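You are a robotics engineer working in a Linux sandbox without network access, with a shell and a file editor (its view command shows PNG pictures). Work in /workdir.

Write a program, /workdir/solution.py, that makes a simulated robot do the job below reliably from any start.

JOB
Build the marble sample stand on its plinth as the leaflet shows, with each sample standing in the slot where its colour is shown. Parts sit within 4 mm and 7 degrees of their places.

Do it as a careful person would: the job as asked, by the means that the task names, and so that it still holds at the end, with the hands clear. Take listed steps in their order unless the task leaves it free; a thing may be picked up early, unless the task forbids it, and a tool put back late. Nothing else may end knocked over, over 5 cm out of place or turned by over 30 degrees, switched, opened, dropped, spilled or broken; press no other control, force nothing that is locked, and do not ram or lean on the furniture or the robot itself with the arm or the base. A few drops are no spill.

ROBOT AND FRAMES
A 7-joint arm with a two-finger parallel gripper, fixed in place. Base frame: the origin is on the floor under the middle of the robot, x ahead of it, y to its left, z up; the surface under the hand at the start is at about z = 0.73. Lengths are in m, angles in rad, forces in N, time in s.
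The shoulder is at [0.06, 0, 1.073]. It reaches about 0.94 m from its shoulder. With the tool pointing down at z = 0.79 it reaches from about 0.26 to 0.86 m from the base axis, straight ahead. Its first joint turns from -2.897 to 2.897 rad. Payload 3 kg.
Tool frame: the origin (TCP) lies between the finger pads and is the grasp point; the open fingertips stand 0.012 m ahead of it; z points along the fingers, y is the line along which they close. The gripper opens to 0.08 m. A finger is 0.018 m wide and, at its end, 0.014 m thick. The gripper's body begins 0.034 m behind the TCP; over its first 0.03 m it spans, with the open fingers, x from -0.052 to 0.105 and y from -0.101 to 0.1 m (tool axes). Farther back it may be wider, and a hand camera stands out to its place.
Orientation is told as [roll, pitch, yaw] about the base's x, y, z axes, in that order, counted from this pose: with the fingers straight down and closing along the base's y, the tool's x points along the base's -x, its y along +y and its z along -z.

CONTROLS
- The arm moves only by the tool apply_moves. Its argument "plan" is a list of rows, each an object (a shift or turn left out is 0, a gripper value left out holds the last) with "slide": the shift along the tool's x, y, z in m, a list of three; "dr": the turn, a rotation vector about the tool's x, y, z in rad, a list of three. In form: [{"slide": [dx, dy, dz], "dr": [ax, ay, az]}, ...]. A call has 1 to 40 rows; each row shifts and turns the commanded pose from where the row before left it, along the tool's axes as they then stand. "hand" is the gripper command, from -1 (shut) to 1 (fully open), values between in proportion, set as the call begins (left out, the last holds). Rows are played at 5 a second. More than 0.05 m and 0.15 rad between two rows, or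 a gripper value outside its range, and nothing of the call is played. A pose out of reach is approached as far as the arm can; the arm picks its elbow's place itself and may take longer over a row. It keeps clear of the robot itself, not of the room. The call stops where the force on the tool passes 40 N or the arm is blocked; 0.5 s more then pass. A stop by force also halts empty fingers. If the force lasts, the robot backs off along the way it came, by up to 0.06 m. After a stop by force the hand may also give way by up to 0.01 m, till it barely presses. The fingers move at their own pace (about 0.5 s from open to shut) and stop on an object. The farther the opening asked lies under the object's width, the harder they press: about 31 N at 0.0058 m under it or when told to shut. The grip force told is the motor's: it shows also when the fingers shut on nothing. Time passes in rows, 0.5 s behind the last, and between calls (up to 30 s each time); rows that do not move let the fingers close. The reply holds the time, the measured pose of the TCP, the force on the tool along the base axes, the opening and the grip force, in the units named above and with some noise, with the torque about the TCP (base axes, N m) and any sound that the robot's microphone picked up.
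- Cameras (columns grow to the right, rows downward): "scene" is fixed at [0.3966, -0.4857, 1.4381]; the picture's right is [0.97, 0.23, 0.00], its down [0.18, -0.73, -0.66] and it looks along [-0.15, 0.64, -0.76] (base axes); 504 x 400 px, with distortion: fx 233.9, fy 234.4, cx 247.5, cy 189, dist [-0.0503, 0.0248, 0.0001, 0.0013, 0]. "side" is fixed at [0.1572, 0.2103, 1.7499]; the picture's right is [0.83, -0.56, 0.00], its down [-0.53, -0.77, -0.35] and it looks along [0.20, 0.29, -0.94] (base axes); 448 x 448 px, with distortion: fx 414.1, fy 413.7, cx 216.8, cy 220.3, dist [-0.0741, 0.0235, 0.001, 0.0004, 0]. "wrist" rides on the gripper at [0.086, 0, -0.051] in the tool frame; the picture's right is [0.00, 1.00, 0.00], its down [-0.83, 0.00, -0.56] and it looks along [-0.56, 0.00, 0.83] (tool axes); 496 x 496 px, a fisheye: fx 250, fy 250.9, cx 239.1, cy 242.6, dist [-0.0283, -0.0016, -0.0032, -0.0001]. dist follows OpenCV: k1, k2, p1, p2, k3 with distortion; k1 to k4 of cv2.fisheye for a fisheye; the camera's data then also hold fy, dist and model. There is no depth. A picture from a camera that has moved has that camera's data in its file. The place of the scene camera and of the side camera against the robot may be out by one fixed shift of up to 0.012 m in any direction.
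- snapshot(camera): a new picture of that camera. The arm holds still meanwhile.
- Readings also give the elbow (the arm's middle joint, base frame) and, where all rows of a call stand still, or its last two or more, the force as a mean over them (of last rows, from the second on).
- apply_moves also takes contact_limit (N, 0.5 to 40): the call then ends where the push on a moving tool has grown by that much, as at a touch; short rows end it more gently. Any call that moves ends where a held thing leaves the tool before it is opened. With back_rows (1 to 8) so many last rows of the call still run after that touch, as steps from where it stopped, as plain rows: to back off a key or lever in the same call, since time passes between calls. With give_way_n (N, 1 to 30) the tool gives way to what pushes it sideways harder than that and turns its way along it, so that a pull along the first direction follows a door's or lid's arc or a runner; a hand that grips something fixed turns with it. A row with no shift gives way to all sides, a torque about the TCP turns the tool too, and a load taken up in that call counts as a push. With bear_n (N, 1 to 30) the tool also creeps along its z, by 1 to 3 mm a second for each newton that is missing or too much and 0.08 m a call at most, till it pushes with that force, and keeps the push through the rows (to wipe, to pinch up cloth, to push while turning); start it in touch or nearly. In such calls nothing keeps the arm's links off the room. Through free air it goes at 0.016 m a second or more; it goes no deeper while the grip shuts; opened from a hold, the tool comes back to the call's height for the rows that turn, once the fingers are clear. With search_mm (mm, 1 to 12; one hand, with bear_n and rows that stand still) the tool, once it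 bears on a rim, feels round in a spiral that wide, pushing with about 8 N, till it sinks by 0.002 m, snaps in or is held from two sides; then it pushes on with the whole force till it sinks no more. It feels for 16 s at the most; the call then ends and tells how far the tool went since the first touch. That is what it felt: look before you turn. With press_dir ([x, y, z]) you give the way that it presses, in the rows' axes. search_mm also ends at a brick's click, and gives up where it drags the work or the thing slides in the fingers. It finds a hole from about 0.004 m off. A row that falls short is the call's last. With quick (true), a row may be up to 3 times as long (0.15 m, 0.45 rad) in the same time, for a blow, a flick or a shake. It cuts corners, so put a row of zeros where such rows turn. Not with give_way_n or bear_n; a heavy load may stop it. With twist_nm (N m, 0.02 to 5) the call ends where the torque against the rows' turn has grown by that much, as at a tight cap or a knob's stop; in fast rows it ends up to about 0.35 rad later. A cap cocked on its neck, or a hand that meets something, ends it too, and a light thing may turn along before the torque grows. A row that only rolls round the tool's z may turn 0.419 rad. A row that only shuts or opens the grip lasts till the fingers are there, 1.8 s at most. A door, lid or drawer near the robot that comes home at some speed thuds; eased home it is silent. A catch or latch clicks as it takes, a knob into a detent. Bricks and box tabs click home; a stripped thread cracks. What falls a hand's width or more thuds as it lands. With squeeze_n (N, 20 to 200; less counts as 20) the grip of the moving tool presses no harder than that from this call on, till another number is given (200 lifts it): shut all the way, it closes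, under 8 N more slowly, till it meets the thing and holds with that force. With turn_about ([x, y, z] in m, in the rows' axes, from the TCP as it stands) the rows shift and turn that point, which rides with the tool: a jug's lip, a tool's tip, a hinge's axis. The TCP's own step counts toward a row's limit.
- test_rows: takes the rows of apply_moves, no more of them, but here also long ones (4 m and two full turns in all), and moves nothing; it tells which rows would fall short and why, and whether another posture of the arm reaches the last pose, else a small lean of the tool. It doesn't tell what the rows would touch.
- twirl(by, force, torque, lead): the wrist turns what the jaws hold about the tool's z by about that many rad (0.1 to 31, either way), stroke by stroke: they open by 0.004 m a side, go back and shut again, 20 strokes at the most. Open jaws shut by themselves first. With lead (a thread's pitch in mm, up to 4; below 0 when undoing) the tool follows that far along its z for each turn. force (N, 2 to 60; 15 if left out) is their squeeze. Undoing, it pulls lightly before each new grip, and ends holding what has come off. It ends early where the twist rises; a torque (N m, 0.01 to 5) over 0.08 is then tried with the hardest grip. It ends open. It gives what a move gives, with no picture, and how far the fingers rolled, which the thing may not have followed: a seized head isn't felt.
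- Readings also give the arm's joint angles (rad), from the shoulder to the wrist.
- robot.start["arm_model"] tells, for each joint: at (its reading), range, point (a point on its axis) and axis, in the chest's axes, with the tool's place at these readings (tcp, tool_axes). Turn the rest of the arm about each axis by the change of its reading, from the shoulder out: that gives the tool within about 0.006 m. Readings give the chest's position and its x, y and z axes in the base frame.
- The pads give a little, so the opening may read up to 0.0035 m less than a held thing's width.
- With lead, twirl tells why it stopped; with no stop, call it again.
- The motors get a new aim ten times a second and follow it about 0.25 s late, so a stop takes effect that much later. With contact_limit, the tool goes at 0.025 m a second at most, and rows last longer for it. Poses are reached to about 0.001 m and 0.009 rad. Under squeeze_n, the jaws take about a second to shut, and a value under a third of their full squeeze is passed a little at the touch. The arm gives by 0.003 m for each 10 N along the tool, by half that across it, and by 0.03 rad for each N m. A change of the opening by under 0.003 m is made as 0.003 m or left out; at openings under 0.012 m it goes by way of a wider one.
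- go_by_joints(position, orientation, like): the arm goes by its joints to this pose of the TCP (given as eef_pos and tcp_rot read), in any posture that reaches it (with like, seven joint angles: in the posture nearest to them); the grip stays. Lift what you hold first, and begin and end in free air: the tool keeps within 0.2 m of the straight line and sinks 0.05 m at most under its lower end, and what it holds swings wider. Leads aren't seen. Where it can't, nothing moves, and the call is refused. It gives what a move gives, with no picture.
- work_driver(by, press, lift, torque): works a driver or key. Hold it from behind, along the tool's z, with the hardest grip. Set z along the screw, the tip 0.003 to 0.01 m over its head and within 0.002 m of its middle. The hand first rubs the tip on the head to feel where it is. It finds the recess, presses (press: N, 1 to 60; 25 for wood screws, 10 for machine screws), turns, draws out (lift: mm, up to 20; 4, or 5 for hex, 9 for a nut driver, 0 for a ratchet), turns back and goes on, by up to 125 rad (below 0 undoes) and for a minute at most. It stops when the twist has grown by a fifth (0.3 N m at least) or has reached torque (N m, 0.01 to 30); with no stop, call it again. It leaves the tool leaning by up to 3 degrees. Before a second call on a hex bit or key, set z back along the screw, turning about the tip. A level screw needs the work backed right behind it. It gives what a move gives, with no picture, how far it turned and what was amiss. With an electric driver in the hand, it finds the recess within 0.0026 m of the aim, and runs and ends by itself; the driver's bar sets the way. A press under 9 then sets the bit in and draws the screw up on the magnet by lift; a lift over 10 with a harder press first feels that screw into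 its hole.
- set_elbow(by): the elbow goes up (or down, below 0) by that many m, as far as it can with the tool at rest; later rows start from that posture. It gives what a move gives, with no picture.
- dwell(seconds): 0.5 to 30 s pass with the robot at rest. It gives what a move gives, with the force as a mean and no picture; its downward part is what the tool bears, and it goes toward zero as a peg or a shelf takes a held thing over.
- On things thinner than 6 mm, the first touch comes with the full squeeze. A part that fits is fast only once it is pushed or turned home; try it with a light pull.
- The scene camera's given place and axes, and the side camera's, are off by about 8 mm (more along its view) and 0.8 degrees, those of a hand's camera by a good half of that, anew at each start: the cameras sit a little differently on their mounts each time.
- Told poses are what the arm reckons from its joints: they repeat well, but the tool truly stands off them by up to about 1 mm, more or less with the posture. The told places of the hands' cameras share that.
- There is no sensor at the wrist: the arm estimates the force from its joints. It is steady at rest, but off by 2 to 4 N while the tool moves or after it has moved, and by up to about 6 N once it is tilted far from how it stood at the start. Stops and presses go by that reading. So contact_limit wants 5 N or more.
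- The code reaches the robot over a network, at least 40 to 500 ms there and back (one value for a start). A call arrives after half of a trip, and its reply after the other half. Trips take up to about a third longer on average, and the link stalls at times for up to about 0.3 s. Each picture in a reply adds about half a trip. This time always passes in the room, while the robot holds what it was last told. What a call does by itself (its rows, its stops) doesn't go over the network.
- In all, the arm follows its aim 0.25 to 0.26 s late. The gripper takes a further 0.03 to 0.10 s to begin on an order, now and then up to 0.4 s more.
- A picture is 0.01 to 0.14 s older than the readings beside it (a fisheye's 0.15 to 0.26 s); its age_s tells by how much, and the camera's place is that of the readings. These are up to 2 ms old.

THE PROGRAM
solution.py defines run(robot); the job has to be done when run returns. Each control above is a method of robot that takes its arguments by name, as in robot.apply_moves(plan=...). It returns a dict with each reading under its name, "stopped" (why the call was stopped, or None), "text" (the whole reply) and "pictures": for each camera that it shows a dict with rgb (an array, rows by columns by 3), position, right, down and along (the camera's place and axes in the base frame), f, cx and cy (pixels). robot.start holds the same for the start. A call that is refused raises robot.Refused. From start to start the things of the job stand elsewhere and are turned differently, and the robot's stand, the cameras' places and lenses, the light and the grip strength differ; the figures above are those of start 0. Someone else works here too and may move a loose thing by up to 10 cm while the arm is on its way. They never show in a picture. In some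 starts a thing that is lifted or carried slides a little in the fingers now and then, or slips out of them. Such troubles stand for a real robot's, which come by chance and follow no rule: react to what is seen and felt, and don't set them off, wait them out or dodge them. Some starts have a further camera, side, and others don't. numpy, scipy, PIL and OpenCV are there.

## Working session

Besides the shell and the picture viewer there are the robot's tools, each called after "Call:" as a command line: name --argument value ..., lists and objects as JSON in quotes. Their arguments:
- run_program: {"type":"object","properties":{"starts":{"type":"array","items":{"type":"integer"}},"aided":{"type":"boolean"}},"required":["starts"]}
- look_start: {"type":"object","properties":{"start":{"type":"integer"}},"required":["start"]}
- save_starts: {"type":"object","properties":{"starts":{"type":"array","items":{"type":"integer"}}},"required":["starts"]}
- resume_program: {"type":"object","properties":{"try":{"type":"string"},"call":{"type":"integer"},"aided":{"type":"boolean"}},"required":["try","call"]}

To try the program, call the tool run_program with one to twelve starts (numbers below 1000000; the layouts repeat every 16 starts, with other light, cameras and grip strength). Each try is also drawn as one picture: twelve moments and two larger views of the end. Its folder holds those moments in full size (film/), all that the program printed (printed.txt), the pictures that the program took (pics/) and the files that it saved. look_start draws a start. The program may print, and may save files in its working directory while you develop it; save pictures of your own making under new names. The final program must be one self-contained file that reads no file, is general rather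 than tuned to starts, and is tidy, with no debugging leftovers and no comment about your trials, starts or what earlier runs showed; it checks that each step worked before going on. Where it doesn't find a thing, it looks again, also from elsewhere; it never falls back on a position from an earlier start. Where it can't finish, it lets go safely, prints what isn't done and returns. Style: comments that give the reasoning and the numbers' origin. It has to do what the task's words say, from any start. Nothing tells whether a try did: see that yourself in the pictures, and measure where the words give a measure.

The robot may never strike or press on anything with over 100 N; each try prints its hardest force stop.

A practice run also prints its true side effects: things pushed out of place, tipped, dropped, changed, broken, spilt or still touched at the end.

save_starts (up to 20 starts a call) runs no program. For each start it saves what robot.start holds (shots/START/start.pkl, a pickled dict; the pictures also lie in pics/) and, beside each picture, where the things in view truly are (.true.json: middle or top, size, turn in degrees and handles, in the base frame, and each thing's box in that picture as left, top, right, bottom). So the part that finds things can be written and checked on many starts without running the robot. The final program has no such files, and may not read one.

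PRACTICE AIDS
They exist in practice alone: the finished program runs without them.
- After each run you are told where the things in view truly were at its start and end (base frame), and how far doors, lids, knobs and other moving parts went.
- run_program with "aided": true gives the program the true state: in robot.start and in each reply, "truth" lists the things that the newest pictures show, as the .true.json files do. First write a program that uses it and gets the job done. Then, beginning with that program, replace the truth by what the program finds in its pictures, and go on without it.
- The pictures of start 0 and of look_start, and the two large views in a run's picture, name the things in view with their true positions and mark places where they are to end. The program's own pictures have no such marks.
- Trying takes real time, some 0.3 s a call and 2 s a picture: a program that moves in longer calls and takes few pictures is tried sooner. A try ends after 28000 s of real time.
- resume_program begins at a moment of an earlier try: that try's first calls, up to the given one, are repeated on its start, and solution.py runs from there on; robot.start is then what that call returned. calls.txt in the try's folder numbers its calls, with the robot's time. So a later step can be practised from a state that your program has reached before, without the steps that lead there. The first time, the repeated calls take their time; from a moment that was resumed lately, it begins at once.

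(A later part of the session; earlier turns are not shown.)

```bash
cd /workdir && cat src/d_find.py src/e_arm.py
```

```text
def tones(rgb):
    """Colour as red and blue against green, and lightness, all as logarithms."""
    logs = np.log(np.asarray(rgb, np.float32) + 8)
    return np.stack([logs[..., 0] - logs[..., 1], logs[..., 2] - logs[..., 1], logs.mean(-1)], -1)


def tones_at(view, points):
    """The tones of points against the table's in the same picture, which cancels the light."""
    return tones(sample_image(view.rgb, view.pixels(points))) - view.table


def table_tone(view, middle):
    """The commonest tone of the table within 0.3 m of a point on it."""
    offsets = lattice(spread(-0.3, 0.3, 0.012), spread(-0.3, 0.3, 0.012), [0.0])
    points = middle + offsets[np.linalg.norm(offsets, axis=1) < 0.3]
    points = points[view.open_to(points)]
    if len(points) < 50:
        return np.median(tones(view.rgb)[100:-100, 100:-100].reshape(-1, 3), 0)
    seen = tones(sample_image(view.rgb, view.pixels(points)))
    scaled = seen / (0.03, 0.03, 0.2)
    near = ((scaled[::4, None] - scaled) ** 2).sum(2) < 1
    return np.median(seen[near[near.sum(1).argmax()]], 0)


def like(tone, scatter):
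    """A test of how well tones match one material, from 0 to 1."""
    return lambda seen: 1 / (1 + ((((seen - tone) / scatter) ** 2).sum(-1) / 4) ** 2)


# The kit's materials. Shade changes lightness much and colour little, hence the scatters.
GREEN_STONE = like((-0.26, 0.13, -0.2), (0.04, 0.04, 0.3))
PALE_WOOD = like((0.10, -0.24, 0.05), (0.04, 0.06, 0.25))
DARK_WOOD = like((0.19, -0.16, -0.9), (0.07, 0.07, 0.3))
GREEN_PAINT = like((-0.32, 0.03, -0.6), (0.07, 0.06, 0.3))
PAPER = like((-0.07, 0.03, 0.5), (0.06, 0.07, 0.22))
BARE = like((0.0, -0.04, -0.25), (0.04, 0.07, 0.3))     # the table and the holders


def anything(seen):
    """The test for what has all colours: the leaflet's pictures."""
    return np.ones(seen.shape[:-1])


def candidates(views, middle, radius, probes, yaws, count):
    """The best poses on a level for a pattern of colours, as (score, pose), best first.

    Each probe is (points in the thing's frame, test, weight). The pattern is tried every 5 mm
    within radius of middle, whose height it keeps, and at each of the yaws.
    """
    cell = 5 * MM
    half = int(max(np.linalg.norm(p[:, :2], axis=1).max() for p, _, _ in probes) / cell) + 2
    n = int(radius / cell) + half
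    axis = np.arange(-n, n + 1) * cell
    floor = middle + lattice(axis, axis, [0.0])
    layers = []
    for points, test, weight in probes:
        for height in np.unique(points[:, 2]):
            spots = floor + height * Z
            total, sight = np.zeros(len(spots)), np.full(len(spots), 1e-6)
            for view in views:
                share = view.open_to(spots) / ((spots - view.camera[:3, 3]) ** 2).sum(1) ** 2
                total += share * test(tones_at(view, spots))
                sight += share
            layers.append(((total / sight).reshape(len(axis), -1).astype(np.float32),
                           points[points[:, 2] == height], weight / len(points)))
    best, best_yaw = np.full((len(axis),) * 2, -np.inf), np.zeros((len(axis),) * 2)
    for yaw in yaws:
        score = 0
        for image, points, weight in layers:
            kernel = np.zeros((2 * half + 1,) * 2, np.float32)
            at = np.rint(apply(turn(Z * yaw), points)[:, :2] / cell).astype(int) + half
            np.add.at(kernel, tuple(at.T), weight)
            score = score + cv2.filter2D(image, -1, kernel, borderType=cv2.BORDER_CONSTANT)
        best_yaw[score > best] = yaw
        best = np.maximum(best, score)
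    best, best_yaw = best.ravel(), best_yaw.ravel()
    best[np.linalg.norm(floor - middle, axis=1) > radius] = -np.inf
    found = []
    while len(found) < count and best.max() > 0.05:
        k = best.argmax()
        found.append((best[k], shift(*floor[k]) @ turn(Z * best_yaw[k])))
        best[np.linalg.norm(floor - floor[k], axis=1) < 0.03] = -np.inf
    return found


def patch(half_x, half_y, z):
    return lattice(spread(-half_x, half_x, 5), spread(-half_y, half_y, 5), [z]) * MM


def repeated(points, poses):
    return np.vstack([apply(pose, points) for pose in poses]).round(4)


def placed(body, pose):
    """A body, a list of (shape, pose in the body's frame), put at a pose."""
    return [(shape, pose @ inner) for shape, inner in body]


def pattern(body, test):
    """Probes for a body of one material: points inside it show that, and points round it don't."""
    points = np.vstack([apply(pose, shape.skin) for shape, pose in body])
    low, high = points.min(0), points.max(0)
    grid = lattice(*[spread(low[k] - 0.025, high[k] + 0.025, 5 * MM) for k in (0, 1)],
                   np.linspace(low[2], high[2], 5)[[1, 3]])
    away = np.min([distance(shape.solids, apply(inv(pose), grid)) for shape, pose in body], 0)
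    return [(grid[away < 0], test, 1), (grid[(away > 12 * MM) & (away < 22 * MM)], test, -0.8)]


def covered(seen):
    return 1 - BARE(seen)


# A full rack: nine spots that are not bare wood, with bare lanes between and round them.
LANES = [shift(x * MM, -30 * MM, -12 * MM) for x in (-121, -41, 41, 121)]
RACK_PATTERN = [(repeated(patch(20, 3, 47), SAMPLES_HELD), covered, 1),
                (repeated(patch(115, 2, 35), [HEADER_HELD]), covered, 0.3),
                (repeated(patch(5, 70, 35), LANES), covered, -1.3)]
# The leaflet's blank margins and the blank band under its upper pictures, with no paper in front.
SHEET = turn(-X * LEAFLET_LEAN)
LEAFLET_PATTERN = [
    (repeated(lattice(spread(-205, 205, 8), [0], [8, 152]) * MM, [SHEET]), PAPER, 0.6),
    (repeated(lattice([-203, 203], [0], [40, 80, 120]) * MM, [SHEET]), PAPER, 0.4),
    (repeated(lattice([-222, 222], [0], [8, 40]) * MM, [SHEET]), PAPER, -0.3),
    (patch(200, 5, 0) - 14 * MM * Y, PAPER, -0.7)]
FULL_RACK = [(RACK, HERE), (HEADER, HEADER_HELD)] + [(SAMPLE, pose) for pose in SAMPLES_HELD]
FULL_HOLDER = [(CHEEK_HOLDER, HERE)] + [(CHEEK, pose) for pose in CHEEKS_HELD]


def find(views, body, probes, middle, radius, yaws, others=(), count=5):
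    """Looks for a body on a level, by colour and then by edges. Gives the fits, best first."""
    fits = []
    for score, pose in candidates(views, middle, radius, probes, yaws, count):
        # Far views blur and near ones differ by the mount's error, so the two nearest are used.
        near = [v for v in views if v.open_to(apply(pose, patch(60, 60, 0))).mean() > 0.6]
        near = sorted(near, key=lambda v: np.linalg.norm(v.camera[:3, 3] - pose[:3, 3]))[:2]
        if near:
            # Colour tells least about a long thing's place along itself.
            fit = best_fit(Fit(near, placed(body, pose), pose, loose(30, 2, 0.01, 10), others,
                               loose(12, 0, 0, 7), (x * MM, 0, 0, 0, 0, 0)) for x in (0, -20, 20))
            fit.score = score
            fits.append(fit)
    return sorted(fits, key=lambda fit: -fit.merit - 0.3 * fit.score)


class Clues:
    """What each pixel of a view says of a lost part: up to 1 where it has the part's colour, and
    down to -1 where it has that of the known thing there."""

    def __init__(self, view, part, things, table):
        self.view, self.eye, size = view, view.camera[:3, 3], view.rgb.shape[:2]
        pixels = lattice(*map(np.arange, size))[:, ::-1]
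        self.rays, seen = view.rays(pixels), (tones(view.rgb) - view.table).reshape(-1, 3)
        depth, known = (table - self.eye[2]) / np.minimum(self.rays[:, 2], -1e-6), BARE(seen)
        for boxes, pose, looks in ([(view.hand_boxes, view.hand, anything)]
                                   + [(t.shape.solids, t.pose, t.looks) for t in things]):
            reached = entry(boxes, apply(inv(pose), self.eye), self.rays @ pose[:3, :3], MM)
            nearer = reached < depth
            depth[nearer], known[nearer] = reached[nearer], looks(seen[nearer])
        self.depth = (depth * view.inside(pixels)).reshape(size)
        own = part.looks(seen).reshape(size)
        # A stretch of its colour that is much larger than the part is the floor or the wall.
        wide = cv2.blur(own, (int(2.5 * np.ptp(part.shape.bounds, axis=1).max() / 0.33 * 250),) * 2)
        self.sign = (own - np.maximum(known.reshape(size), wide).clip(0.2)) * (self.depth > 0)
        self.blurred = {px: cv2.GaussianBlur(self.sign, (0, 0), px) for px in (4, 1.5)}

    def at(self, points, blur):
        """What the pixels of points say. Those behind a known thing say nothing."""
        column, row = np.moveaxis(np.rint(self.view.pixels(points)).astype(int), -1, 0)
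        where = row.clip(0, len(self.sign) - 1), column.clip(0, len(self.sign[0]) - 1)
        seen = np.linalg.norm(points - self.eye, axis=-1) < self.depth[where] + 2 * MM
        return self.blurred[blur][where] * seen

    def pointing(self, heights, random):
        """Points at the given heights, on the rays of pixels that speak for the part."""
        odds = self.sign.clip(1e-3).ravel().astype(float) ** 3
        rays = self.rays[random.choice(len(odds), len(heights), p=odds / odds.sum())]
        return self.eye + rays * ((heights - self.eye[2]) / np.minimum(rays[:, 2], -0.1))[:, None]


def hunt(clues, shape, rests, middle, radius):
    """Poses in which a part covers most of its colour in all views, as (score, pose), best first.

    Random guesses are made near each way of resting, on the table or on something up to 25 mm
    high. The best of them that differ are improved by ever smaller random steps.
    """
    random = np.random.default_rng(0)
    points = random.uniform(*shape.bounds.T, (1000, 3))
    points = points[distance(shape.solids, points) < 0][:200] - shape.centre
    slim = np.linalg.inv(np.cov(points.T))

    def score(turns, places, blur):
        """The sum of the clues over the part's outlines, whose size goes with its side and range."""
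        spots, total = points @ turns.transpose(0, 2, 1) + places[:, None], 0
        for clue in clues:
            sight = np.einsum("nk,nkj->nj", places - clue.eye, turns)
            side = np.sqrt((sight @ slim * sight).sum(1) / (sight ** 2).sum(1))
            total += side * (clue.at(spots, blur) / ((spots - clue.eye) ** 2).sum(2)).sum(1)
        return np.where(np.linalg.norm(places - middle, axis=1) < radius, total, -np.inf)

    def jolt(count, degrees):
        return Rotation.from_rotvec(random.normal(0, degrees * DEG, (count, 3))).as_matrix()

    found, count = [], 1500 * len(clues)
    for rest in rests:
        yaws = Rotation.from_rotvec(Z * random.uniform(0, 2 * np.pi, (count, 1))).as_matrix()
        turns = yaws @ jolt(count, 6) @ rest[:3, :3]
        spots = (turns @ random.choice(points, count)[..., None])[..., 0]
        heights = (middle[2] + apply(rest, shape.centre)[2] + spots[:, 2]
                   + random.uniform(-25 * MM, 25 * MM, count).clip(0))
        places = np.vstack([clue.pointing(part, random) for clue, part in
                            zip(clues, np.split(heights, len(clues)))]) - spots
        scores = score(turns, places, 4)
        for _ in range(4):
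            k = scores.argmax()
            best = turns[k], places[k]
            scores[(np.linalg.norm(places - places[k], axis=1) < 0.03)
                   & (np.abs(turns - turns[k]).max((1, 2)) < 0.7)] = -np.inf
            for size in np.geomspace(6, 0.5, 24):
                new = (np.r_[[best[0]], jolt(40, size) @ best[0]],
                       np.r_[[best[1]], best[1] + random.normal(0, size * MM, (40, 3))])
                marks = score(*new, 4 if size > 2 else 1.5)
                best = new[0][marks.argmax()], new[1][marks.argmax()]
            pose = shift(*best[1])
            pose[:3, :3] = best[0]
            found.append((marks.max(), pose @ shift(*-shape.centre)))
    return sorted(found, key=lambda pair: -pair[0])


def calibrate(views, plinth):
    """Finds how the camera really sits on the hand: then all views agree where the plinth is."""
    seen, sigma = [], loose(10, 10, 1.5, 3)
    for view in views:
        fit = Fit([view], [(PLINTH, plinth)], plinth, sigma, span=loose(12, 0, 0, 2))
        fit = Fit([view], [(PLINTH, fit.pose)], fit.pose, sigma)
        if fit.support > 0.6 and fit.count > 60:
            seen.append((view.told, inv(view.camera) @ fit.pose))
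    if len(seen) < 4:
        raise Trouble("the plinth shows in too few pictures")

    def poses(x):
        return step(x[:6]), level(plinth) @ step(np.r_[x[6:9], 0, 0, x[9]])

    def misfit(x):
        # Told poses are good to about 0.5 mm and 0.2 degrees, and the mount to 5 mm and 0.5.
        error, where = poses(x)
        rows = [as_six(inv(where) @ told @ error @ local) / loose(0.5, 0.5, 0.25, 0.12)
                for told, local in seen]
        return np.r_[np.ravel(rows), x[:6] / loose(5, 5, 0.5, 0.5)]

    best = least_squares(misfit, np.zeros(10), x_scale=1e-3, loss="soft_l1")
    note("calib", len(seen), six(poses(best.x)[0]), poses(best.x)[1][:3, 3] * 1000, np.sqrt(np.mean(best.fun ** 2)))
    return poses(best.x)


# Where the leaflet's picture of the finished stand shows the samples' faces (mm across and up the
# sheet): front, middle and back row, each from left to right.
SHOWN = [(-32, 43), (-7, 40), (18, 37), (-27, 67), (-2, 64), (23, 62), (-22, 90), (3, 88), (29, 85)]
SWATCH = lattice(spread(-6, 6, 2), [0], spread(-5, 5, 2)) * MM
SAMPLE_TOP = patch(21, 3, 50)


def colour_at(views, points, others=()):
    """The median tone of some points, from the nearest view that shows them."""
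    for view in sorted(views, key=lambda v: np.linalg.norm(v.camera[:3, 3] - points[0])):
        seen = view.open_to(points, others)
        if seen.mean() > 0.7:
            return np.median(tones_at(view, points[seen]), 0)
    raise Trouble("a colour can't be seen")


def match_colours(shown, found):
    """Which of the found colours each shown one is, and by how much any swap would be worse."""
    # Print and stone are lit differently, so each set is counted from its own mean.
    shown, found = [(c - np.mean(c, 0)) * (1, 1, 0.6) for c in (shown, found)]
    cost = ((shown[:, None] - found) ** 2).sum(2)
    order = linear_sum_assignment(cost)[1]
    cost = cost[:, order]
    swap = cost + cost.T - cost.diagonal() - cost.diagonal()[:, None]
    return order, swap[np.triu_indices(len(order), 1)].min()


SHOULDER = np.array([0.06, 0.0, 1.073])
STILL = {"slide": [0.0, 0.0, 0.0]}


def tool_at(x=0.0, y=0.0, z=0.0, yaw=0.0, tilt=0.0, lean=0.0):
    """A tool pose in a part's frame (mm, degrees). With no yaw the camera is at the part's front.

    Tilt is about the line along which the fingers close, and lowers the camera; lean is across it.
    """
    return (shift(x * MM, y * MM, z * MM) @ turn(Z * (90 + yaw) * DEG) @ turn(X * lean * DEG)
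            @ turn(-Y * tilt * DEG) @ DOWN)


def looking_at(x, y, z, away, yaw=0.0, slant=20.0):
    """The tool pose that shows a point of a part's frame from `away` mm, `slant` off the vertical.

    With the tool upright, the part of the picture that the hand leaves free is centred at 20 degrees.
    """
    pose = tool_at(yaw=yaw, tilt=slant - 20)
    ray = apply(turn(Z * yaw * DEG) @ turn(X * slant * DEG), -Z)
    return shift(*(np.array([x, y, z]) - away * ray) * MM - apply(pose, MOUNT[:3, 3])) @ pose


def over(tool, height):
    """A tool pose raised in the plane between the fingers, so that they pass a leaning part."""
    up = Z - tool[2, 1] * tool[:3, 1]
    return shift(*up * height / up[2]) @ tool


def wrist(pose):
    """How far the wrist is from the shoulder for a pose of the tool, and the last two joints' angles.

    By the arm's model the wrist lies 0.21 m behind the TCP and 0.088 m off the tool's axis. The
    elbow is up, 0.327 m from the shoulder and 0.393 m from the wrist, 0.21 rad off the forearm.
    """
    shoulder = apply(inv(pose), SHOULDER)
    angle = np.arctan2(shoulder[1], shoulder[0])
    out = apply(pose, np.array([0.088 * np.cos(angle), 0.088 * np.sin(angle), -0.21])) - SHOULDER
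    stretch, level_out = np.linalg.norm(out), np.linalg.norm(out[:2])
    forearm = (np.arctan2(-out[2], level_out) + 0.21
               + np.arccos(np.clip((stretch ** 2 + 0.393 ** 2 - 0.327 ** 2) / 0.786 / stretch, -1, 1)))
    bend = np.arctan2(-pose[2, 2], pose[:2, 2] @ out[:2] / level_out) - forearm
    return stretch, bend, wrap(np.pi / 4 - angle) - np.pi / 4


def reachable(pose, reach=0.70, fold=0.2):
    """The stretched arm gives 0.719 m. The wrist bends to -0.57 and turns from -3.65 to 2.08 rad."""
    stretch, bend, angle = wrist(pose)
    return (fold < stretch < reach and bend > -0.5 and -3.5 < angle < 1.95
            and np.linalg.norm(pose[:2, 3] - SHOULDER[:2]) > 0.24)


def between(a, b, spacing=0.045, swing=0.13):
    """Poses from a to b in a straight line, turning the way round that the last joint allows."""
    def split(pose):
        x, y, z, w = Rotation.from_matrix((pose @ DOWN)[:3, :3]).as_quat()
        bearing = np.arctan2(*(pose[1::-1, 3] - SHOULDER[1::-1])) + np.pi / 4
        yaw = bearing + wrap(2 * np.arctan2(z, w) - bearing)
        return np.r_[pose[:3, 3], as_six(turn(-Z * yaw) @ pose @ DOWN)[3:], yaw]

    first, change = split(a), split(b) - split(a)
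    count = int(np.ceil(max(np.linalg.norm(change[:3]) / spacing,
                            (np.linalg.norm(change[3:6]) + abs(change[6])) / swing, 1e-6)))
    sevens = first + change * np.linspace(0, 1, count + 1)[1:, None]
    return [shift(*s[:3]) @ turn(Z * s[6]) @ turn(s[3:6]) @ DOWN for s in sevens]


class Arm:
    """Moves the tool to poses in the base frame and takes pictures with the wrist camera."""

    def __init__(self, robot):
        self.robot = robot
        self.mount, self.mount_error = MOUNT, np.eye(4)
        # The told places of tool and camera disagree by up to 1 mm, though they are one body.
        # All is measured with the camera, so the tool's pose is counted from the camera's.
        self.to_camera = np.eye(4)
        self.take(robot.start)
        self.aim, self.landings, self.cramped = self.reading, 0, False

    def take(self, reply):
        turned = np.eye(4)
        turned[:3, :3] = Rotation.from_euler("xyz", reply["tcp_rot"]).as_matrix()
        self.reading = shift(*reply["eef_pos"]) @ turned @ DOWN
        self.width, self.force = reply["grip_width"], np.array(reply["ft_force"])
        self.stopped = reply["stopped"]

    @property
    def pose(self):
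        return self.reading @ self.to_camera

    @property
    def target(self):
        return self.aim @ self.to_camera

    def look(self, picture=None):
        picture = picture or self.robot.snapshot(camera="wrist")["pictures"]["wrist"]
        view = View(picture, self.width, self.mount_error, self.mount)
        self.to_camera = inv(self.reading) @ view.hand
        return view

    def play(self, poses, rest=0, **options):
        """Runs through poses, one a row, and then rests for some rows. False if it was stopped."""
        rows, begin = [], self.aim
        for pose in poses:
            pose = pose @ inv(self.to_camera)
            six = as_six(inv(self.aim) @ pose)
            rows.append({"slide": six[:3].tolist(), "dr": six[3:].tolist()})
            self.aim = pose
        rows += [STILL] * rest
        for first in range(0, len(rows), 40):
            self.take(self.robot.apply_moves(plan=rows[first:first + 40], **options))
            if self.stopped:
                break
        # Rows add to the commanded pose, which is never told. After a long way or a stop, the
        # reading is the best guess of it; over short ways the readings' scatter is averaged out.
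        far = np.linalg.norm(as_six(inv(begin) @ self.aim) * [1, 1, 1, 0.2, 0.2, 0.2]) > 0.03
        self.landings = 0 if far or self.stopped else min(self.landings + 1, 2)
        self.miss = as_six(inv(self.aim) @ self.reading)
        self.aim = step(as_six(self.aim @ step(self.miss / (self.landings + 1))))
        return not self.stopped

    def line(self, targets, **pace):
        poses = [self.target]
        for target in targets:
            # The arm follows 0.25 s late, so a pause at each corner keeps it from being cut.
            poses += [poses[-1]] * (len(poses) > 1) + between(poses[-1], target, **pace)
        return poses[1:]

    def go(self, *targets, rest=2, spacing=0.045, **options):
        """Goes through free air."""
        if not self.play(self.line(targets, spacing=spacing), rest, **options):
            raise Trouble(f"the arm was stopped on its way ({self.stopped})")
        if np.linalg.norm(self.miss[:3]) > 6 * MM or np.linalg.norm(self.miss[3:]) > 3 * DEG:
            self.cramped = True
            raise Trouble("the arm fell short of its aim")

    def unwind(self):
        """If the arm has worked itself into a joint's end, takes it back to its first posture.

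        Such a move may sink by 0.05 m, so it is made 0.4 m over the table.
        """
        if self.cramped:
            start, self.cramped = self.robot.start, False
            self.play(self.line([raised(self.pose, max(1.13 - self.pose[2, 3], 0))]))
            with suppress(self.robot.Refused):
                self.take(self.robot.go_by_joints(position=[*start["eef_pos"][:2], 1.13],
                                                  orientation=list(start["tcp_rot"]),
                                                  like=list(start["joint angles"])))
            self.aim, self.landings = self.reading, 0

    def settle(self, target):
        """Goes to a pose close by. Joints at rest stick, so all are set moving by a small detour."""
        detour = shift(2 * MM, 2 * MM, 5 * MM) @ target @ turn(np.full(3, 0.015))
        if not self.play(self.line([detour, target]), 4):
            raise Trouble(f"the arm was stopped on its way ({self.stopped})")

    def feel(self, *legs, limit=7.0):
        """Creeps through (pose, metres a row) legs until something is touched. True if it was."""
        poses = [self.target]
        for target, spacing in legs:
            poses += between(poses[-1], target, spacing, 10 * spacing)
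        return not self.play(poses[1:], contact_limit=limit)

    def search(self):
        """Feels for a hole within 3 mm of the rim that the load rests on, and presses it down."""
        self.take(self.robot.apply_moves(plan=[STILL] * 2, bear_n=8, search_mm=3,
                                         press_dir=(-self.reading[2, :3]).tolist()))
        self.aim, self.landings = self.reading, 0

    def open(self, width):
        self.play([], 1, hand=float(np.clip(width / 0.04 - 1, -1, 1)))
```

```bash
cd /workdir && cat src/f_plan.py
```

```text
class Part:
    """A thing on the table.

    looks: the test for its colour.  base: the holder or plinth that it stands in, if any.
    seats: for a part of the stand, the things that carry it there, each with its place on them.
    lost: whether its pose is only the last one known.
    """

    def __init__(self, name, shape, pose, looks, base=None):
        self.name, self.shape, self.pose, self.looks, self.base = name, shape, pose, looks, base
        self.seats, self.lost, self.failed_grips = [], False, []
        self.home = (base, inv(base.pose) @ pose) if base else None

    def middle(self):
        return apply(self.pose, self.shape.centre)

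    def goal(self):
        """Its place in the stand: in one seat, or across two."""
        places = [host.pose @ seat for host, seat in self.seats]
        if len(places) == 1:
            return places[0]
        left, right = (place[:3, 3] for place in places)
        across = right - left
        return (shift(*(left + right) / 2) @ turn(Z * np.arctan2(across[1], across[0]))
                @ turn(-Y * np.arcsin(across[2] / np.linalg.norm(across))))

    def misses(self, pose):
        """How far the corners of its foot are from their places, along the stand's axes."""
        return apply(inv(self.goal()) @ pose, CORNERS[self.shape]) - CORNERS[self.shape]

    def seated(self, pose):
        """Whether it sits in its place, with some of the 4 mm allowed to spare."""
        return np.linalg.norm(self.misses(pose), axis=1).max() < 3.2 * MM


def posed(parts):
    return [(part.shape, part.pose) for part in parts]


# How far each part sinks from the first touch of its seat to the floor.
SINK = {CHEEK: CHEEK_DEPTH * MM, SAMPLE: SAMPLE_DEPTH * MM, RAIL: (12 + RAIL_NOTCH) * MM,
        HEADER: (174 - FORK[1] + HEADER_NOTCH) * MM}
# The poses, counted from its place, through which a part goes in. The first is 3 mm over the rim.
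# A cheek is seen end on, which tells least where it is along its slot. So its heel goes in first,
# 2.5 mm short of the slot's end, is pushed back to that end, and then its toe is lowered.
HEEL_DOWN = shift(y=56 * MM) @ turn(-X * 3 * DEG) @ shift(y=-56 * MM)
WAYS_IN = {shape: [shift(z=sink + 3 * MM)] for shape, sink in SINK.items()}
WAYS_IN[CHEEK] = [shift(0, y * MM, (CHEEK_DEPTH + z) * MM) @ lean for y, z, lean in (
    (-2.5, 3, HEEL_DOWN), (-2.5, -3, HEEL_DOWN), (1.5, -3, HEEL_DOWN), (1.2, -4, HERE))]
# The far end of a rail or the header is hidden by the hand. So it is laid on the back rims of its
# seats and drawn forward under light pressure: each end drops in as it comes over its seat.
NOTCH = {RAIL: RAIL_NOTCH * MM, HEADER: HEADER_NOTCH * MM}
SWEEP = ((0, 2), (1.5, 1.5), (1.5, -1.2), (-2, -2.5), (1, -3.5), (0, -4.5))
WAYS_IN.update({shape: WAYS_IN[shape] + [shift(0, y * MM, SINK[shape] - notch + z * MM)
                                         for y, z in SWEEP] for shape, notch in NOTCH.items()})
# The corners that must pass the rims of the seat.
CORNERS = {CHEEK: lattice([-6, 6], [-56, 56], [0]) * MM,
           SAMPLE: lattice([-25, 25], [-6, 6], [0]) * MM,
           RAIL: lattice([-CHEEK_X, CHEEK_X], [0], [-24]) * MM,
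           HEADER: lattice([-CHEEK_X, CHEEK_X], [0], [0]) * MM}


def resting(shape, *turns):
    """Poses of a shape laid over the origin: upright, and turned by (axis, degrees) from that."""
    poses = [turn(axis * degrees * DEG) @ shift(*-shape.centre) for axis, degrees in ((X, 0), *turns)]
    return [raised(pose, -apply(pose, shape.skin)[:, 2].min()) for pose in poses]


# The ways in which a part can rest. One grip turns each into an earlier one.
ABOUT_X, ABOUT_Y = ((X, 90), (X, -90)), ((Y, 90), (Y, -90))
RESTS = {SAMPLE: resting(SAMPLE, *ABOUT_X), CHEEK: resting(CHEEK, (X, -90), *ABOUT_Y),
         RAIL: resting(RAIL, *ABOUT_Y, *ABOUT_X, (X, 180)),
         HEADER: resting(HEADER, *ABOUT_Y, *ABOUT_X)}
# The turns that leave a part's outline the same.
HALF_TURN = turn(Z * np.pi)
TWINS = {CHEEK: [HERE], HEADER: [HERE, HALF_TURN], RAIL: [HERE, HALF_TURN],
         SAMPLE: [shift(*SAMPLE.centre) @ flip @ turn(Y * angle) @ shift(*-SAMPLE.centre)
                  for flip in (HERE, HALF_TURN) for angle in all_round(360, 90)]}


class Grip:
    """One way to hold a part; figures in mm and degrees.

    tool: the tool's pose in the part's frame.  width: the part's thickness between the pads.
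    cost: lower is better.  spare: the room beside each pad as the fingers come down.
    rock: how the part is tipped in its holder's play as it is taken.
    short: how far over the floor of its seat it is let go.
    """

    def __init__(self, tool, width, cost, spare=6.0, rock=0.0, short=0.0):
        self.tool, self.width, self.cost = tool, width * MM, cost
        self.short, self.opening = short * MM, (width + 2 * spare) * MM
        self.rock = shift(z=6 * MM) @ turn(X * rock * DEG) @ shift(z=-6 * MM)
        self.taking = self.rock @ tool
        self.release = self.width + 6 * MM


def tip_depth(tilt):
    """How far the lowest corner of a fingertip, 18 mm wide and 12 mm ahead, lies under the TCP."""
    return 12 * np.cos(tilt * DEG) + 9 * abs(np.sin(tilt * DEG))


def cheek_grips():
    # By its faces at the upper step, near its centre of mass, tilted to pass in front of the post.
    return [Grip(tool_at(0, y, z, tilt=tilt), 12, (abs(tilt - 30) + abs(y - 2) + z - 70) / 10)
            for tilt in (25, 30, 35, 40, 45) for y in (2, -4) for z in (70, 76)]


def rail_grips():
    # Across its width, with the fingertips 4 mm off the table.
    return [Grip(tool_at(x, 0, tip_depth(tilt) - 20, yaw, tilt), 28,
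                 abs(x) / 20 + abs(tilt) / 8 + (6 - spare) / 2, spare)
            for x in (0, -15, 15, -31, 31, -50, 50, -70, 70) for yaw in (-90, 90)
            for tilt in (0, 12, -12, 24, -24) for spare in (6, 3)]


def header_grips():
    # By its faces. Held nearer to the camera's end, that end shows in the picture. It can be
    # tipped by up to 7 degrees in the rack, which keeps the hand off what stands behind it.
    return [Grip(tool_at(side * x, 0, z, side * 90, tilt), 6,
                 abs(x - 45) / 25 + abs(tilt) / 15 + rock / 3 + (z - 36) / 6, rock=rock)
            for side in (1, -1) for x in (45, 65, 80, 25, 0, -25, -45, -65, -80) for z in (36, 42)
            for tilt in (0, 10, 15, 20, 30, -15, -30) for rock in (0, 3, 6)]


def sample_grips():
    # By its narrow sides. A finger doesn't fit between two samples in the stand, so the last of a
    # row is held by its top 7 mm and let go in the slot, with the fingers just over its neighbours.
    grips = []
    for tilt in (0, 10, 20, 25, 30, 35, 40):
        ahead = np.clip(12 * np.sin(tilt * DEG) - 9 * np.cos(tilt * DEG), -3, 3) if tilt else 0
        for depth, short in ((20, 0), (15, 0), (7, 8.3)):
            tool = tool_at(0, -ahead * bool(short), 50 + tip_depth(tilt) - depth, 0, tilt)
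            cost = short + tilt / 10 if short else abs(tilt - 10) / 15 + (20 - depth) / 5
            grips.append(Grip(tool, 50, cost, 5, short=short))
    return grips


# The grips that put a part into the stand.
GRIPS = {CHEEK: cheek_grips(), RAIL: rail_grips(), HEADER: header_grips(), SAMPLE: sample_grips()}
# Where else a part can be pinched: the axis that the fingers close along, its width there, and
# spots in its middle plane, those near its centre of mass first.
RAIL_SPOTS = lattice([0, -31, 31, -62, 62, -90, 90, -104, 104], [0], [-12])
PINCHES = {
    SAMPLE: [(Y, 12, lattice([0, -12, 12], [0], [37, 25, 13])),
             (X, 50, lattice([0], [0], [25, 33, 41, 12])), (Z, 50, lattice([0, -13, 13], [0], [25]))],
    CHEEK: [(X, 12, [(0, 10, 68), (0, -35, 28), (0, 0, 15), (0, 40, 15), (0, 46, 140)]),
            (Y, 64.5, [(0, 23.75, 68)]), (Y, 20, [(0, 46, 110), (0, 46, 140)])],
    RAIL: [(Y, 28, RAIL_SPOTS), (Z, 24, RAIL_SPOTS)],
    HEADER: [(Y, 6, lattice([0, -45, 45, -88, 88], [0], [34, 12])),
             (Z, 46, lattice([0, -45, 45, -88, 88], [0], [23]))]}


def pinches(shape, pose):
    """Grips on a part in any pose, to move it to a better place. The fingertips pass a spot by
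    10 mm if there is room, and a hand tilted by about 45 degrees can give it a quarter turn."""
    grips = []
    for axis, width, spots in PINCHES[shape]:
        for closing in (pose[:3, :3] @ axis, pose[:3, :3] @ -axis):
            if abs(closing[2]) > 0.65:
                continue
            down = (closing[2] * closing - Z) / np.sqrt(1 - closing[2] ** 2)
            hand = np.eye(4)
            hand[:3, :3] = np.c_[np.cross(closing, down), closing, down]
            for k, spot in enumerate(np.array(spots) * MM):
                hand[:3, 3] = apply(pose, spot)
                for tilt, past, spare in lattice([0, -20, 20, -40, 40, -45, 45, -50, 50],
                                                 [10, 4.5, 2], [6, 3]):
                    tool = hand @ shift(z=(past - tip_depth(tilt)) * MM) @ turn(Y * tilt * DEG)
                    cost = k / 5 + abs(tilt) / 20 + (10 - past) / 3 + (6 - spare) / 2
                    grips.append(Grip(inv(pose) @ tool, width, cost + 3 * abs(closing[2]), spare))
    return grips


BODY_SKIN = skin(np.r_[HAND_BODY, HAND_CAMERA], 6 * MM)
LIFT = 0.04     # the hand comes down this far to take a part, and goes up as far on leaving it


def strain(tool):
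    """A cost for poses near the limits of the arm; infinite beyond them."""
    if tool[2, 2] > -0.5 or not (reachable(tool, 0.713) and reachable(over(tool, LIFT), 0.713)):
        return np.inf
    stretch, bend, angle = wrist(tool)
    return ((max(stretch - 0.66, 0) / 0.02) ** 2 + max(0.35 - stretch, 0) / 0.04
            + max(-bend, 0) * 4 + max(abs(angle + np.pi / 4) - 1.8, 0) * 2)


@cache
def finger_skin(opening):
    return skin(fingers(opening), 5 * MM)


class Space:
    """The room that the table and some things, given as (shape, pose), leave for the hand."""

    FAR = 0.03      # as good as any greater distance

    def __init__(self, things, table):
        self.things, self.table = things, table
        corners = np.reshape([apply(pose, shape.corners) for shape, pose in things], (-1, 8, 3))
        self.low, self.high = corners.min(1) - self.FAR, corners.max(1) + self.FAR

    def gap(self, points):
        """The least distance of points from anything."""
        least = min(self.FAR, points[:, 2].min() - self.table)
        points = points[points[:, 2] < self.high[:, 2].max(initial=0)]
        near = (self.low < points.max(0, initial=-9)) & (self.high > points.min(0, initial=9))
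        for shape, pose in compress(self.things, near.all(1)):
            local = apply(inv(pose), points)
            local = local[((local > shape.bounds[:, 0] - least)
                           & (local < shape.bounds[:, 1] + least)).all(1)]
            if least > 0 and len(local):
                least = min(least, distance(shape.solids, local).min())
        return least

    def room(self, tool, opening, load=None, need=-np.inf):
        """How near the hand, and what it holds, comes to things. Fingers may come nearer."""
        least = self.gap(apply(tool, finger_skin(round(opening, 4)))) + 3.5 * MM
        if least > need:
            body = BODY_SKIN if load is None else np.r_[BODY_SKIN, load]
            least = min(least, self.gap(apply(tool, body)))
        return least

    def admits(self, tool, opening):
        """Whether the open hand can come straight down to tool."""
        return all(self.room(over(tool, up), opening, need=4 * MM) > 4 * MM
                   for up in (0, 0.015, LIFT))

    def beside(self, shape, pose):
        return Space(self.things + [(shape, pose)], self.table)

    def route(self, start, target, opening, load=None):
        """Up, across and down to target, 15 mm clear of things and no higher than need be."""
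        def free(a, b, need):
            return all(reachable(pose, 0.715) and self.room(pose, opening, load) > need
                       for pose in between(a, b, 0.02, 0.1))

        ends = [self.room(end, opening, load) for end in (start, target)]
        if ends[0] < 3 * MM and reachable(raised(start, 0.02), 0.715):
            # In or close to a seat, nothing may move sideways.
            return [raised(start, 0.02)] + self.route(raised(start, 0.02), target, opening, load)
        if ends[0] > 15 * MM and free(start, target, 15 * MM):
            return [target]
        ends = [np.clip(end - MM, MM, 4 * MM) for end in ends]
        top = max(start[2, 3], target[2, 3])
        # At the edges of its reach the arm can't rise without making for the middle of it.
        for up, back in sorted(lattice(np.arange(0, 0.25, 0.03), [0, 0.04, 0.08, 0.14]), key=sum):
            via = []
            for end in (start, target):
                inward = np.r_[SHOULDER[:2] - end[:2, 3], 0]
                inward *= np.sign(np.linalg.norm(inward) - 0.45) / np.linalg.norm(inward)
                via.append(shift(*inward * back) @ raised(end, top + up - end[2, 3]))
            if (free(via[0], via[0], 15 * MM) and free(via[0], via[1], 15 * MM)
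                    and free(start, via[0], ends[0]) and free(via[1], target, ends[1])):
                return via + [target]
        raise Trouble("there is no free way for the hand")

    def moves(self, part, poses, grips, places):
        """Yields (pose, grip, place) for the ways to bring a part to a place, best first.

        The places are all the same way up. Several poses are twins of one another.
        """
        def leaving(grip, place):
            return raised(place, grip.short) @ grip.tool

        options, bare = [], Space([], self.table)
        for grip in grips:
            if places and leaving(grip, places[0])[2, 2] < -0.5:
                cost = grip.cost + (strain(leaving(grip, places[0])) if len(places) == 1 else 0)
                failed = sum(np.allclose(g.tool, grip.tool, atol=0.02) for g in part.failed_grips)
                options += [(cost + failed + strain(pose @ grip.taking), pose, grip) for pose in poses]
        for cost, pose, grip in sorted(options, key=lambda option: option[0]):
            if (cost < np.inf and bare.admits(leaving(grip, places[0]), grip.release) and
                    self.beside(part.shape, pose @ grip.rock).admits(pose @ grip.taking, grip.opening)):
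                for place in self.ways_down(part, grip.tool, grip.release, places, grip.short):
                    yield pose, grip, place

    def ways_down(self, part, tool, opening, places, short=0.0):
        """Yields the places where a part can be let go, those that suit the arm best first."""
        tools = [raised(place, short) @ tool for place in places]
        for cost, k in sorted((strain(tool), k) for k, tool in enumerate(tools)):
            if cost < np.inf and self.beside(part.shape, places[k]).admits(tools[k], opening):
                yield places[k]
```

```bash
cd /workdir && cat src/g_bench.py
```

```text
# Views in the plinth's frame, as arguments of looking_at. The first three show the whole bench;
# the next five ring the plinth for the calibration; the rest are for what has not been found.
OVERVIEWS = [(0, 0, 0, 440, 0, 28), (-280, 30, 0, 440, 10, 28), (280, -40, 0, 440, -20, 28)]
RING = [(0, 0, 0, 300, -75, 15), (0, 0, 0, 280, -30, 40), (0, -60, 0, 260, 0, 8),
        (0, 0, 0, 280, 30, 40), (0, 0, 0, 300, 75, 15)]
FURTHER = [(300, 60, 0, 380, 10, 35), (250, -150, 0, 380, -50, 10), (0, 120, 0, 400, 0, 40),
           (-330, 0, 0, 380, 40, 25), (-150, -150, 0, 400, 0, 10)]
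# Views round a spot: distance, yaw and slant. The first three that can be reached are used.
AROUND = [(320, 0, 30), (320, 70, 28), (320, -70, 28), (320, 0, 5), (340, 35, 40), (340, -35, 40),
          (400, 0, 45)]
INSPECTION = [(0, 0, 70, 300, 0, 42), (0, 0, 70, 300, -40, 35), (0, 0, 70, 300, 40, 35),
              (0, 0, 70, 280, 0, 15)]


class Bench:
    """What stands on the table: finds it all, and keeps track of it."""

    def __init__(self, arm):
        self.arm, self.table = arm, 0.73
        self.plinth, self.holder, self.things, self.parts = None, None, [], []
        self.hold = None

    def others(self, *but):
        """The things on the table, without the one in the hand."""
        return [t for t in self.things if t not in but and not (self.hold and t is self.hold.part)]

    def standing(self, *but):
        return posed(self.others(*but))

    def space(self, *but):
        return Space(self.standing(*but), self.table)

    def group(self, base):
        return [base] + [thing for thing in self.things if thing.base is base]

    def look(self, picture=None):
        view = self.arm.look(picture)
        ahead = view.camera[:3, 3] + 0.2 * view.camera[:3, 2]
        view.table = table_tone(view, np.r_[ahead[:2], self.table])
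        return view

    def look_from(self, spots, frame):
        """Takes pictures from over all that the kit holds: its tallest part stands 0.18 m high."""
        views = []
        for pose in (frame @ looking_at(*spot) for spot in spots):
            if reachable(pose):
                self.arm.go(pose, rest=3)
                views.append(self.look())
        return views

    def find_plinth(self, picture):
        """Finds the plinth roughly: from where the hand starts, or else from both sides of that."""
        start, body = self.arm.pose, [(PLINTH, HERE)]
        probes = pattern(body, GREEN_STONE)
        for swing in (0, 25, -25, 50, -50):
            if swing:
                self.arm.go(turn(Z * swing * DEG) @ raised(start, 0.08), rest=3)
            view = self.look(None if swing else picture)
            middle = np.r_[self.arm.pose[:2, 3], self.table + 22 * MM]
            # Only the slots tell its front from its back.
            fits = [Fit([view], placed(body, pose), pose, loose(20, 8, 0.01, 5),
                        span=loose(20, 0, 0, 6))
                    for _, guess in candidates([view], middle, 0.6, probes, all_round(180, 6), 2)
                    for pose in (guess, guess @ turn(Z * np.pi))]
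            note("plinth", [round(fit.support, 2) for fit in fits])
            best = max(fits, key=lambda fit: fit.support, default=None)
            if best and best.support > 0.75:
                return raised(level(best.pose), middle[2] - best.pose[2, 3])
        raise Trouble("the plinth was not found")

    def find_kit(self, views):
        """The rack, the cheeks' holder, the leaflet and both rails."""
        def fits(name, body, probes, height, yaws, need, count=1):
            middle = np.r_[self.plinth.pose[:2, 3], self.table + height * MM]
            poses = []
            for fit in find(views, body, probes, middle, 0.65, yaws + heading(self.plinth.pose)):
                note("kit", name, fit.score, fit.support, fit.merit, six(fit.pose))
                taken = Space([(body[0][0], pose) for pose in poses], 0)
                if fit.merit > need and taken.gap(apply(fit.pose, body[0][0].core)) > 0:
                    poses.append(fit.pose)
            if len(poses) < count:
                raise Trouble(f"the {name} was not found")
            return poses[:count]

        # Rack, holder and leaflet are set out for whoever faces the plinth.
        facing = all_round(124, 4) - 60 * DEG
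        rail = [(RAIL, HERE)]
        return (fits("rack", FULL_RACK, RACK_PATTERN, 18, facing, 0.45)
                + fits("cheeks' holder", FULL_HOLDER, pattern(FULL_HOLDER[1:], DARK_WOOD), 24,
                       facing, 0.45)
                + fits("leaflet", [(LEAFLET, SHEET)], LEAFLET_PATTERN, 3, facing, 0.55)
                + fits("rail", rail, pattern(rail, PALE_WOOD), 24, all_round(180, 4), 0.6, 2))

    def survey(self, picture):
        rough = self.find_plinth(picture)
        views = self.look_from(OVERVIEWS, rough)
        self.arm.mount_error, pose = calibrate(views + self.look_from(RING, rough), rough)
        for view in views:
            view.camera = view.told @ self.arm.mount_error
        self.table = pose[2, 3] - 22 * MM
        self.plinth = Part("plinth", PLINTH, pose, GREEN_STONE)
        try:
            self.list_parts(views, *self.find_kit(views))
        except Trouble as trouble:
            print(f"Looking again, since {trouble}.")
            views = self.look_from(FURTHER + OVERVIEWS, pose)
            self.list_parts(views, *self.find_kit(views))

    def list_parts(self, views, rack, holder, leaflet, *rails):
        """Reads the leaflet's colours, and lists the parts in the order of the leaflet's steps."""
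        rack, holder = Part("rack", RACK, rack, BARE), Part("holder", CHEEK_HOLDER, holder, BARE)
        leaflet = Part("leaflet", LEAFLET, leaflet @ SHEET, anything)
        shown = [colour_at(views, apply(leaflet.pose, SWATCH + (x * MM, 0, z * MM)))
                 for x, z in SHOWN]
        found = [colour_at(views, apply(rack.pose @ inner, SAMPLE_TOP)) for inner in SAMPLES_HELD]
        order, margin = match_colours(shown, found)
        note("colours", order, margin)
        # The likest two of nine well-told colours differ by 0.15 on this scale.
        if margin < 0.04:
            raise Trouble("the samples' colours could not be told apart")

        cheeks, parts = [], []
        for name, side, inner in zip(("left cheek", "right cheek"), (-1, 1), CHEEKS_HELD):
            cheeks.append(Part(name, CHEEK, holder.pose @ inner, DARK_WOOD, holder))
            cheeks[-1].seats = [(self.plinth, shift(side * CHEEK_X * MM, CHEEK_Y * MM,
                                                    -CHEEK_DEPTH * MM))]
        # The rails go in before the header, which would stand in the hand's way.
        for name, pose, (y, floor) in zip(("front rail", "back rail"), rails, SEATS):
            parts.append(Part(name, RAIL, pose, PALE_WOOD))
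            parts[-1].seats = [(cheek, shift(0, y * MM, (floor - RAIL_NOTCH + 24) * MM))
                               for cheek in cheeks]
        parts.append(Part("header", HEADER, rack.pose @ HEADER_HELD, GREEN_PAINT, rack))
        parts[-1].seats = [(cheek, shift(0, FORK[0] * MM, (FORK[1] - HEADER_NOTCH) * MM))
                           for cheek in cheeks]
        # The outer samples of a row go first, while there is room for a finger on both sides.
        rows = (("front", self.plinth, FRONT_Y), ("middle", parts[0], 0), ("back", parts[1], 0))
        for row, (name, host, y) in enumerate(rows):
            for column, side in ((0, "left"), (2, "right"), (1, "centre")):
                k = order[3 * row + column]
                parts.append(Part(f"{side} sample of the {name} row", SAMPLE,
                                  rack.pose @ SAMPLES_HELD[k], like(found[k], (0.08, 0.08, 0.3)),
                                  rack))
                parts[-1].seats = [(host, shift((column - 1) * PITCH * MM, y * MM,
                                                -SAMPLE_DEPTH * MM))]
        self.holder, self.parts = holder, cheeks + parts
        self.things = [self.plinth, rack, holder, leaflet] + self.parts

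    def follow(self, view, base, held=()):
        """Refits a base and all that stands in it as one body. False if it isn't where it was.

        This also takes out the arm's own error of about 1 mm, which changes with its posture.
        """
        group = self.group(base)
        fit = Fit([view], posed(group), base.pose, loose(2, 1.5, 0.3, 0.7),
                  self.standing(*group) + list(held), loose(2.5, 1.5, 0, 0))
        note("follow", base.name, fit.six / loose(1, 1, 1, 1), fit.support, fit.merit, round(fit.count))
        if fit.merit < 0.4:
            return False
        for thing in group:
            thing.pose = fit.move @ thing.pose
        return True

    def relocate(self, view, base, held=()):
        """Looks for a base that has been moved, with all that stands in it."""
        group, frame = self.group(base), level(base.pose)
        body = [(thing.shape, inv(frame) @ thing.pose) for thing in group]
        probes = [probe for thing, member in zip(group, body) if thing.looks is not BARE
                  for probe in pattern([member], thing.looks)]
        yaws = heading(frame) + all_round(124, 4) - 60 * DEG
        fits = find([view], body, probes, frame[:3, 3], 0.15, yaws, held) if probes else []
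        note("relocate", base.name, [(round(fit.merit, 2), six(fit.move)) for fit in fits[:2]])
        if fits and fits[0].merit > 0.5:
            for thing in group:
                thing.pose = fits[0].move @ thing.pose

    def refit(self, views, part, pose, sigma, span=None, start=(0,) * 6, held=()):
        """Fits one part. sigma and span count about its middle, along and across the level."""
        flat = pose[:3, np.abs(pose[2, :2]).argmin()]
        frame = shift(*apply(pose, part.shape.centre)) @ turn(Z * np.arctan2(flat[1], flat[0]))
        fit = Fit(views, [(part.shape, pose)], frame, sigma, self.standing(part) + list(held), span,
                  start)
        fit.pose = fit.move @ pose
        note("refit", part.name, fit.six / loose(1, 1, 1, 1), fit.support, fit.merit, round(fit.count))
        return fit

    def colour_shows(self, view, part, pose):
        """How well the part's colour shows where it would be at pose, from 0 to 1."""
        points = apply(pose, part.shape.core)
        points = points[view.open_to(points, self.standing(part))]
        return part.looks(tones_at(view, points)).mean() if len(points) > 4 else 0

    def confirm(self, view, part):
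        """Whether a part shows in its seat, by its edges and its colour. It may be stuck higher."""
        fit = self.refit([view], part, part.goal(), loose(0.8, 3, 1, 0.7), loose(0, 4.5, 0, 0),
                         np.r_[3 * MM * Z, 0, 0, 0])
        colour = self.colour_shows(view, part, fit.pose)
        note("confirm", part.name, fit.merit, colour, part.misses(fit.pose).mean(0) * 1000)
        if fit.merit > 0.45 and colour > 0.2 and part.seated(fit.pose):
            self.seat(part, fit.pose)
            return True
        return False

    def seat(self, part, pose):
        """Notes a part as built in. It rests on its seat's floor, somewhere within the play."""
        x, y, _, _, _, yaw = as_six(inv(part.goal()) @ pose)
        part.pose = part.goal() @ shift(*np.clip([x, y], -MM, MM)) @ turn(Z * yaw)
        part.base, part.lost = self.plinth, False

    def spot(self, views, part, radius):
        """Looks for a lost part in any pose, within radius of the last one known. True if found."""
        clues = [Clues(view, part, self.others(part), self.table) for view in views]
        middle = np.r_[part.middle()[:2], self.table]
        guesses = [pose for _, pose in hunt(clues, part.shape, RESTS[part.shape], middle, radius)]
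        home = part.home and part.home[0].pose @ part.home[1]
        # Its colour hardly tells which side of a rail is up, nor which edge of the header.
        if part.shape in (RAIL, HEADER):
            centre = shift(*part.shape.centre)
            guesses = [pose @ centre @ turn(X * roll) @ inv(centre) for pose in guesses[:3]
                       for roll in all_round(360, 90 if part.shape is RAIL else 180)]
        best, found, space = 0.25, None, Space(self.standing(part), self.table)
        for guess in [part.pose] + [home] * bool(part.home) + guesses[:12]:
            fit = self.refit(views, part, guess, loose(5, 5, 4, 4), loose(3, 0, 0, 2))
            colour = np.mean([clue.at(apply(fit.pose, part.shape.core), 1.5) for clue in clues])
            note("spot", part.name, fit.merit, colour, six(fit.pose), space.gap(apply(fit.pose, part.shape.skin)) * 1000) if fit.merit * colour > 0.1 else None
            # It has to rest on something.
            if fit.merit > 0.4 and space.gap(apply(fit.pose, part.shape.skin)) < 5 * MM:
                if fit.merit * np.sqrt(max(colour, 0)) > best:
                    best, found = fit.merit * np.sqrt(colour), fit.pose
        note("best", setattr(self, "best", best))
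        if found is None:
            return False
        # Of poses that look alike, it has the one that it takes the least turn to get into.
        part.pose = max((found @ twin for twin in TWINS[part.shape]),
                        key=lambda pose: np.trace(inv(part.pose) @ pose))
        part.base, part.lost = None, False
        if part.seated(part.pose):
            self.seat(part, part.pose)
        elif part.home and np.abs(apply(inv(home) @ part.pose, CORNERS[part.shape])
                                  - CORNERS[part.shape]).max() < 3.5 * MM:
            part.pose, part.base = home, part.home[0]
        note("found", part.name, best, part.base and part.base.name, six(part.pose), part.middle() * 1000)
        return True

    def free_places(self, part, rest):
        """Places for a part on the table in front of the plinth, 30 mm clear of all else."""
        if part.shape is HEADER and abs(rest[2, 0]) > 0.9:
            # On its end the header stands only in a slot: those of the cheeks' holder are free.
            return [self.holder.pose @ slot @ turn(Z * yaw * DEG) @ rest
                    for slot in CHEEKS_HELD for yaw in (90, -90)]
        frame = raised(level(self.plinth.pose), self.table - self.plinth.pose[2, 3])
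        space = Space(self.standing(part), 0)
        places = [shift(x * MM, y * MM) @ turn(Z * yaw) @ rest for y in (-160, -220, -280)
                  for x in (0, -100, 100, -200, 200, -300, 300) for yaw in all_round(360, 45)]
        # The table ends about 0.4 m in front of the plinth's middle.
        return [frame @ place for place in places
                if apply(place, part.shape.corners)[:, 1].min() > -0.34
                and space.gap(apply(frame @ place, part.shape.skin)) >= Space.FAR]

    def moves(self, part, pose, ranks):
        """Yields (pose, grip, place, rank): into the stand (rank -1), then to the ranked rests."""
        space, shape = self.space(part), part.shape
        twins = [pose, pose @ HALF_TURN] if shape is RAIL else [pose]
        for move in space.moves(part, twins, GRIPS[shape], [part.goal()]):
            yield (*move, -1)
        for rank, rest in enumerate(RESTS[shape][:ranks]):
            grips = pinches(shape, pose) + pinches(shape, rest) + GRIPS[shape]
            for move in islice(space.moves(part, [pose], grips, self.free_places(part, rest)), 24):
                yield (*move, rank)

    def plan(self, part):
        """The grip for a part, and a place on the table for it if it can't go straight in.

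        A place will do only if the part can be brought on from there, by ever better ways of
        resting, into the stand.
        """
        dead_ends = set()

        def first_move(start, ranks):
            for pose, grip, place, rank in self.moves(part, start, ranks):
                if rank < 0:
                    return pose, grip, None
                if place.tobytes() not in dead_ends and first_move(place, rank):
                    return pose, grip, place
                dead_ends.add(place.tobytes())
            return None

        move = first_move(part.pose, len(RESTS[part.shape]))
        if not move:
            raise Trouble("there is no room to grip it")
        part.pose = move[0]
        return move[1:]
```

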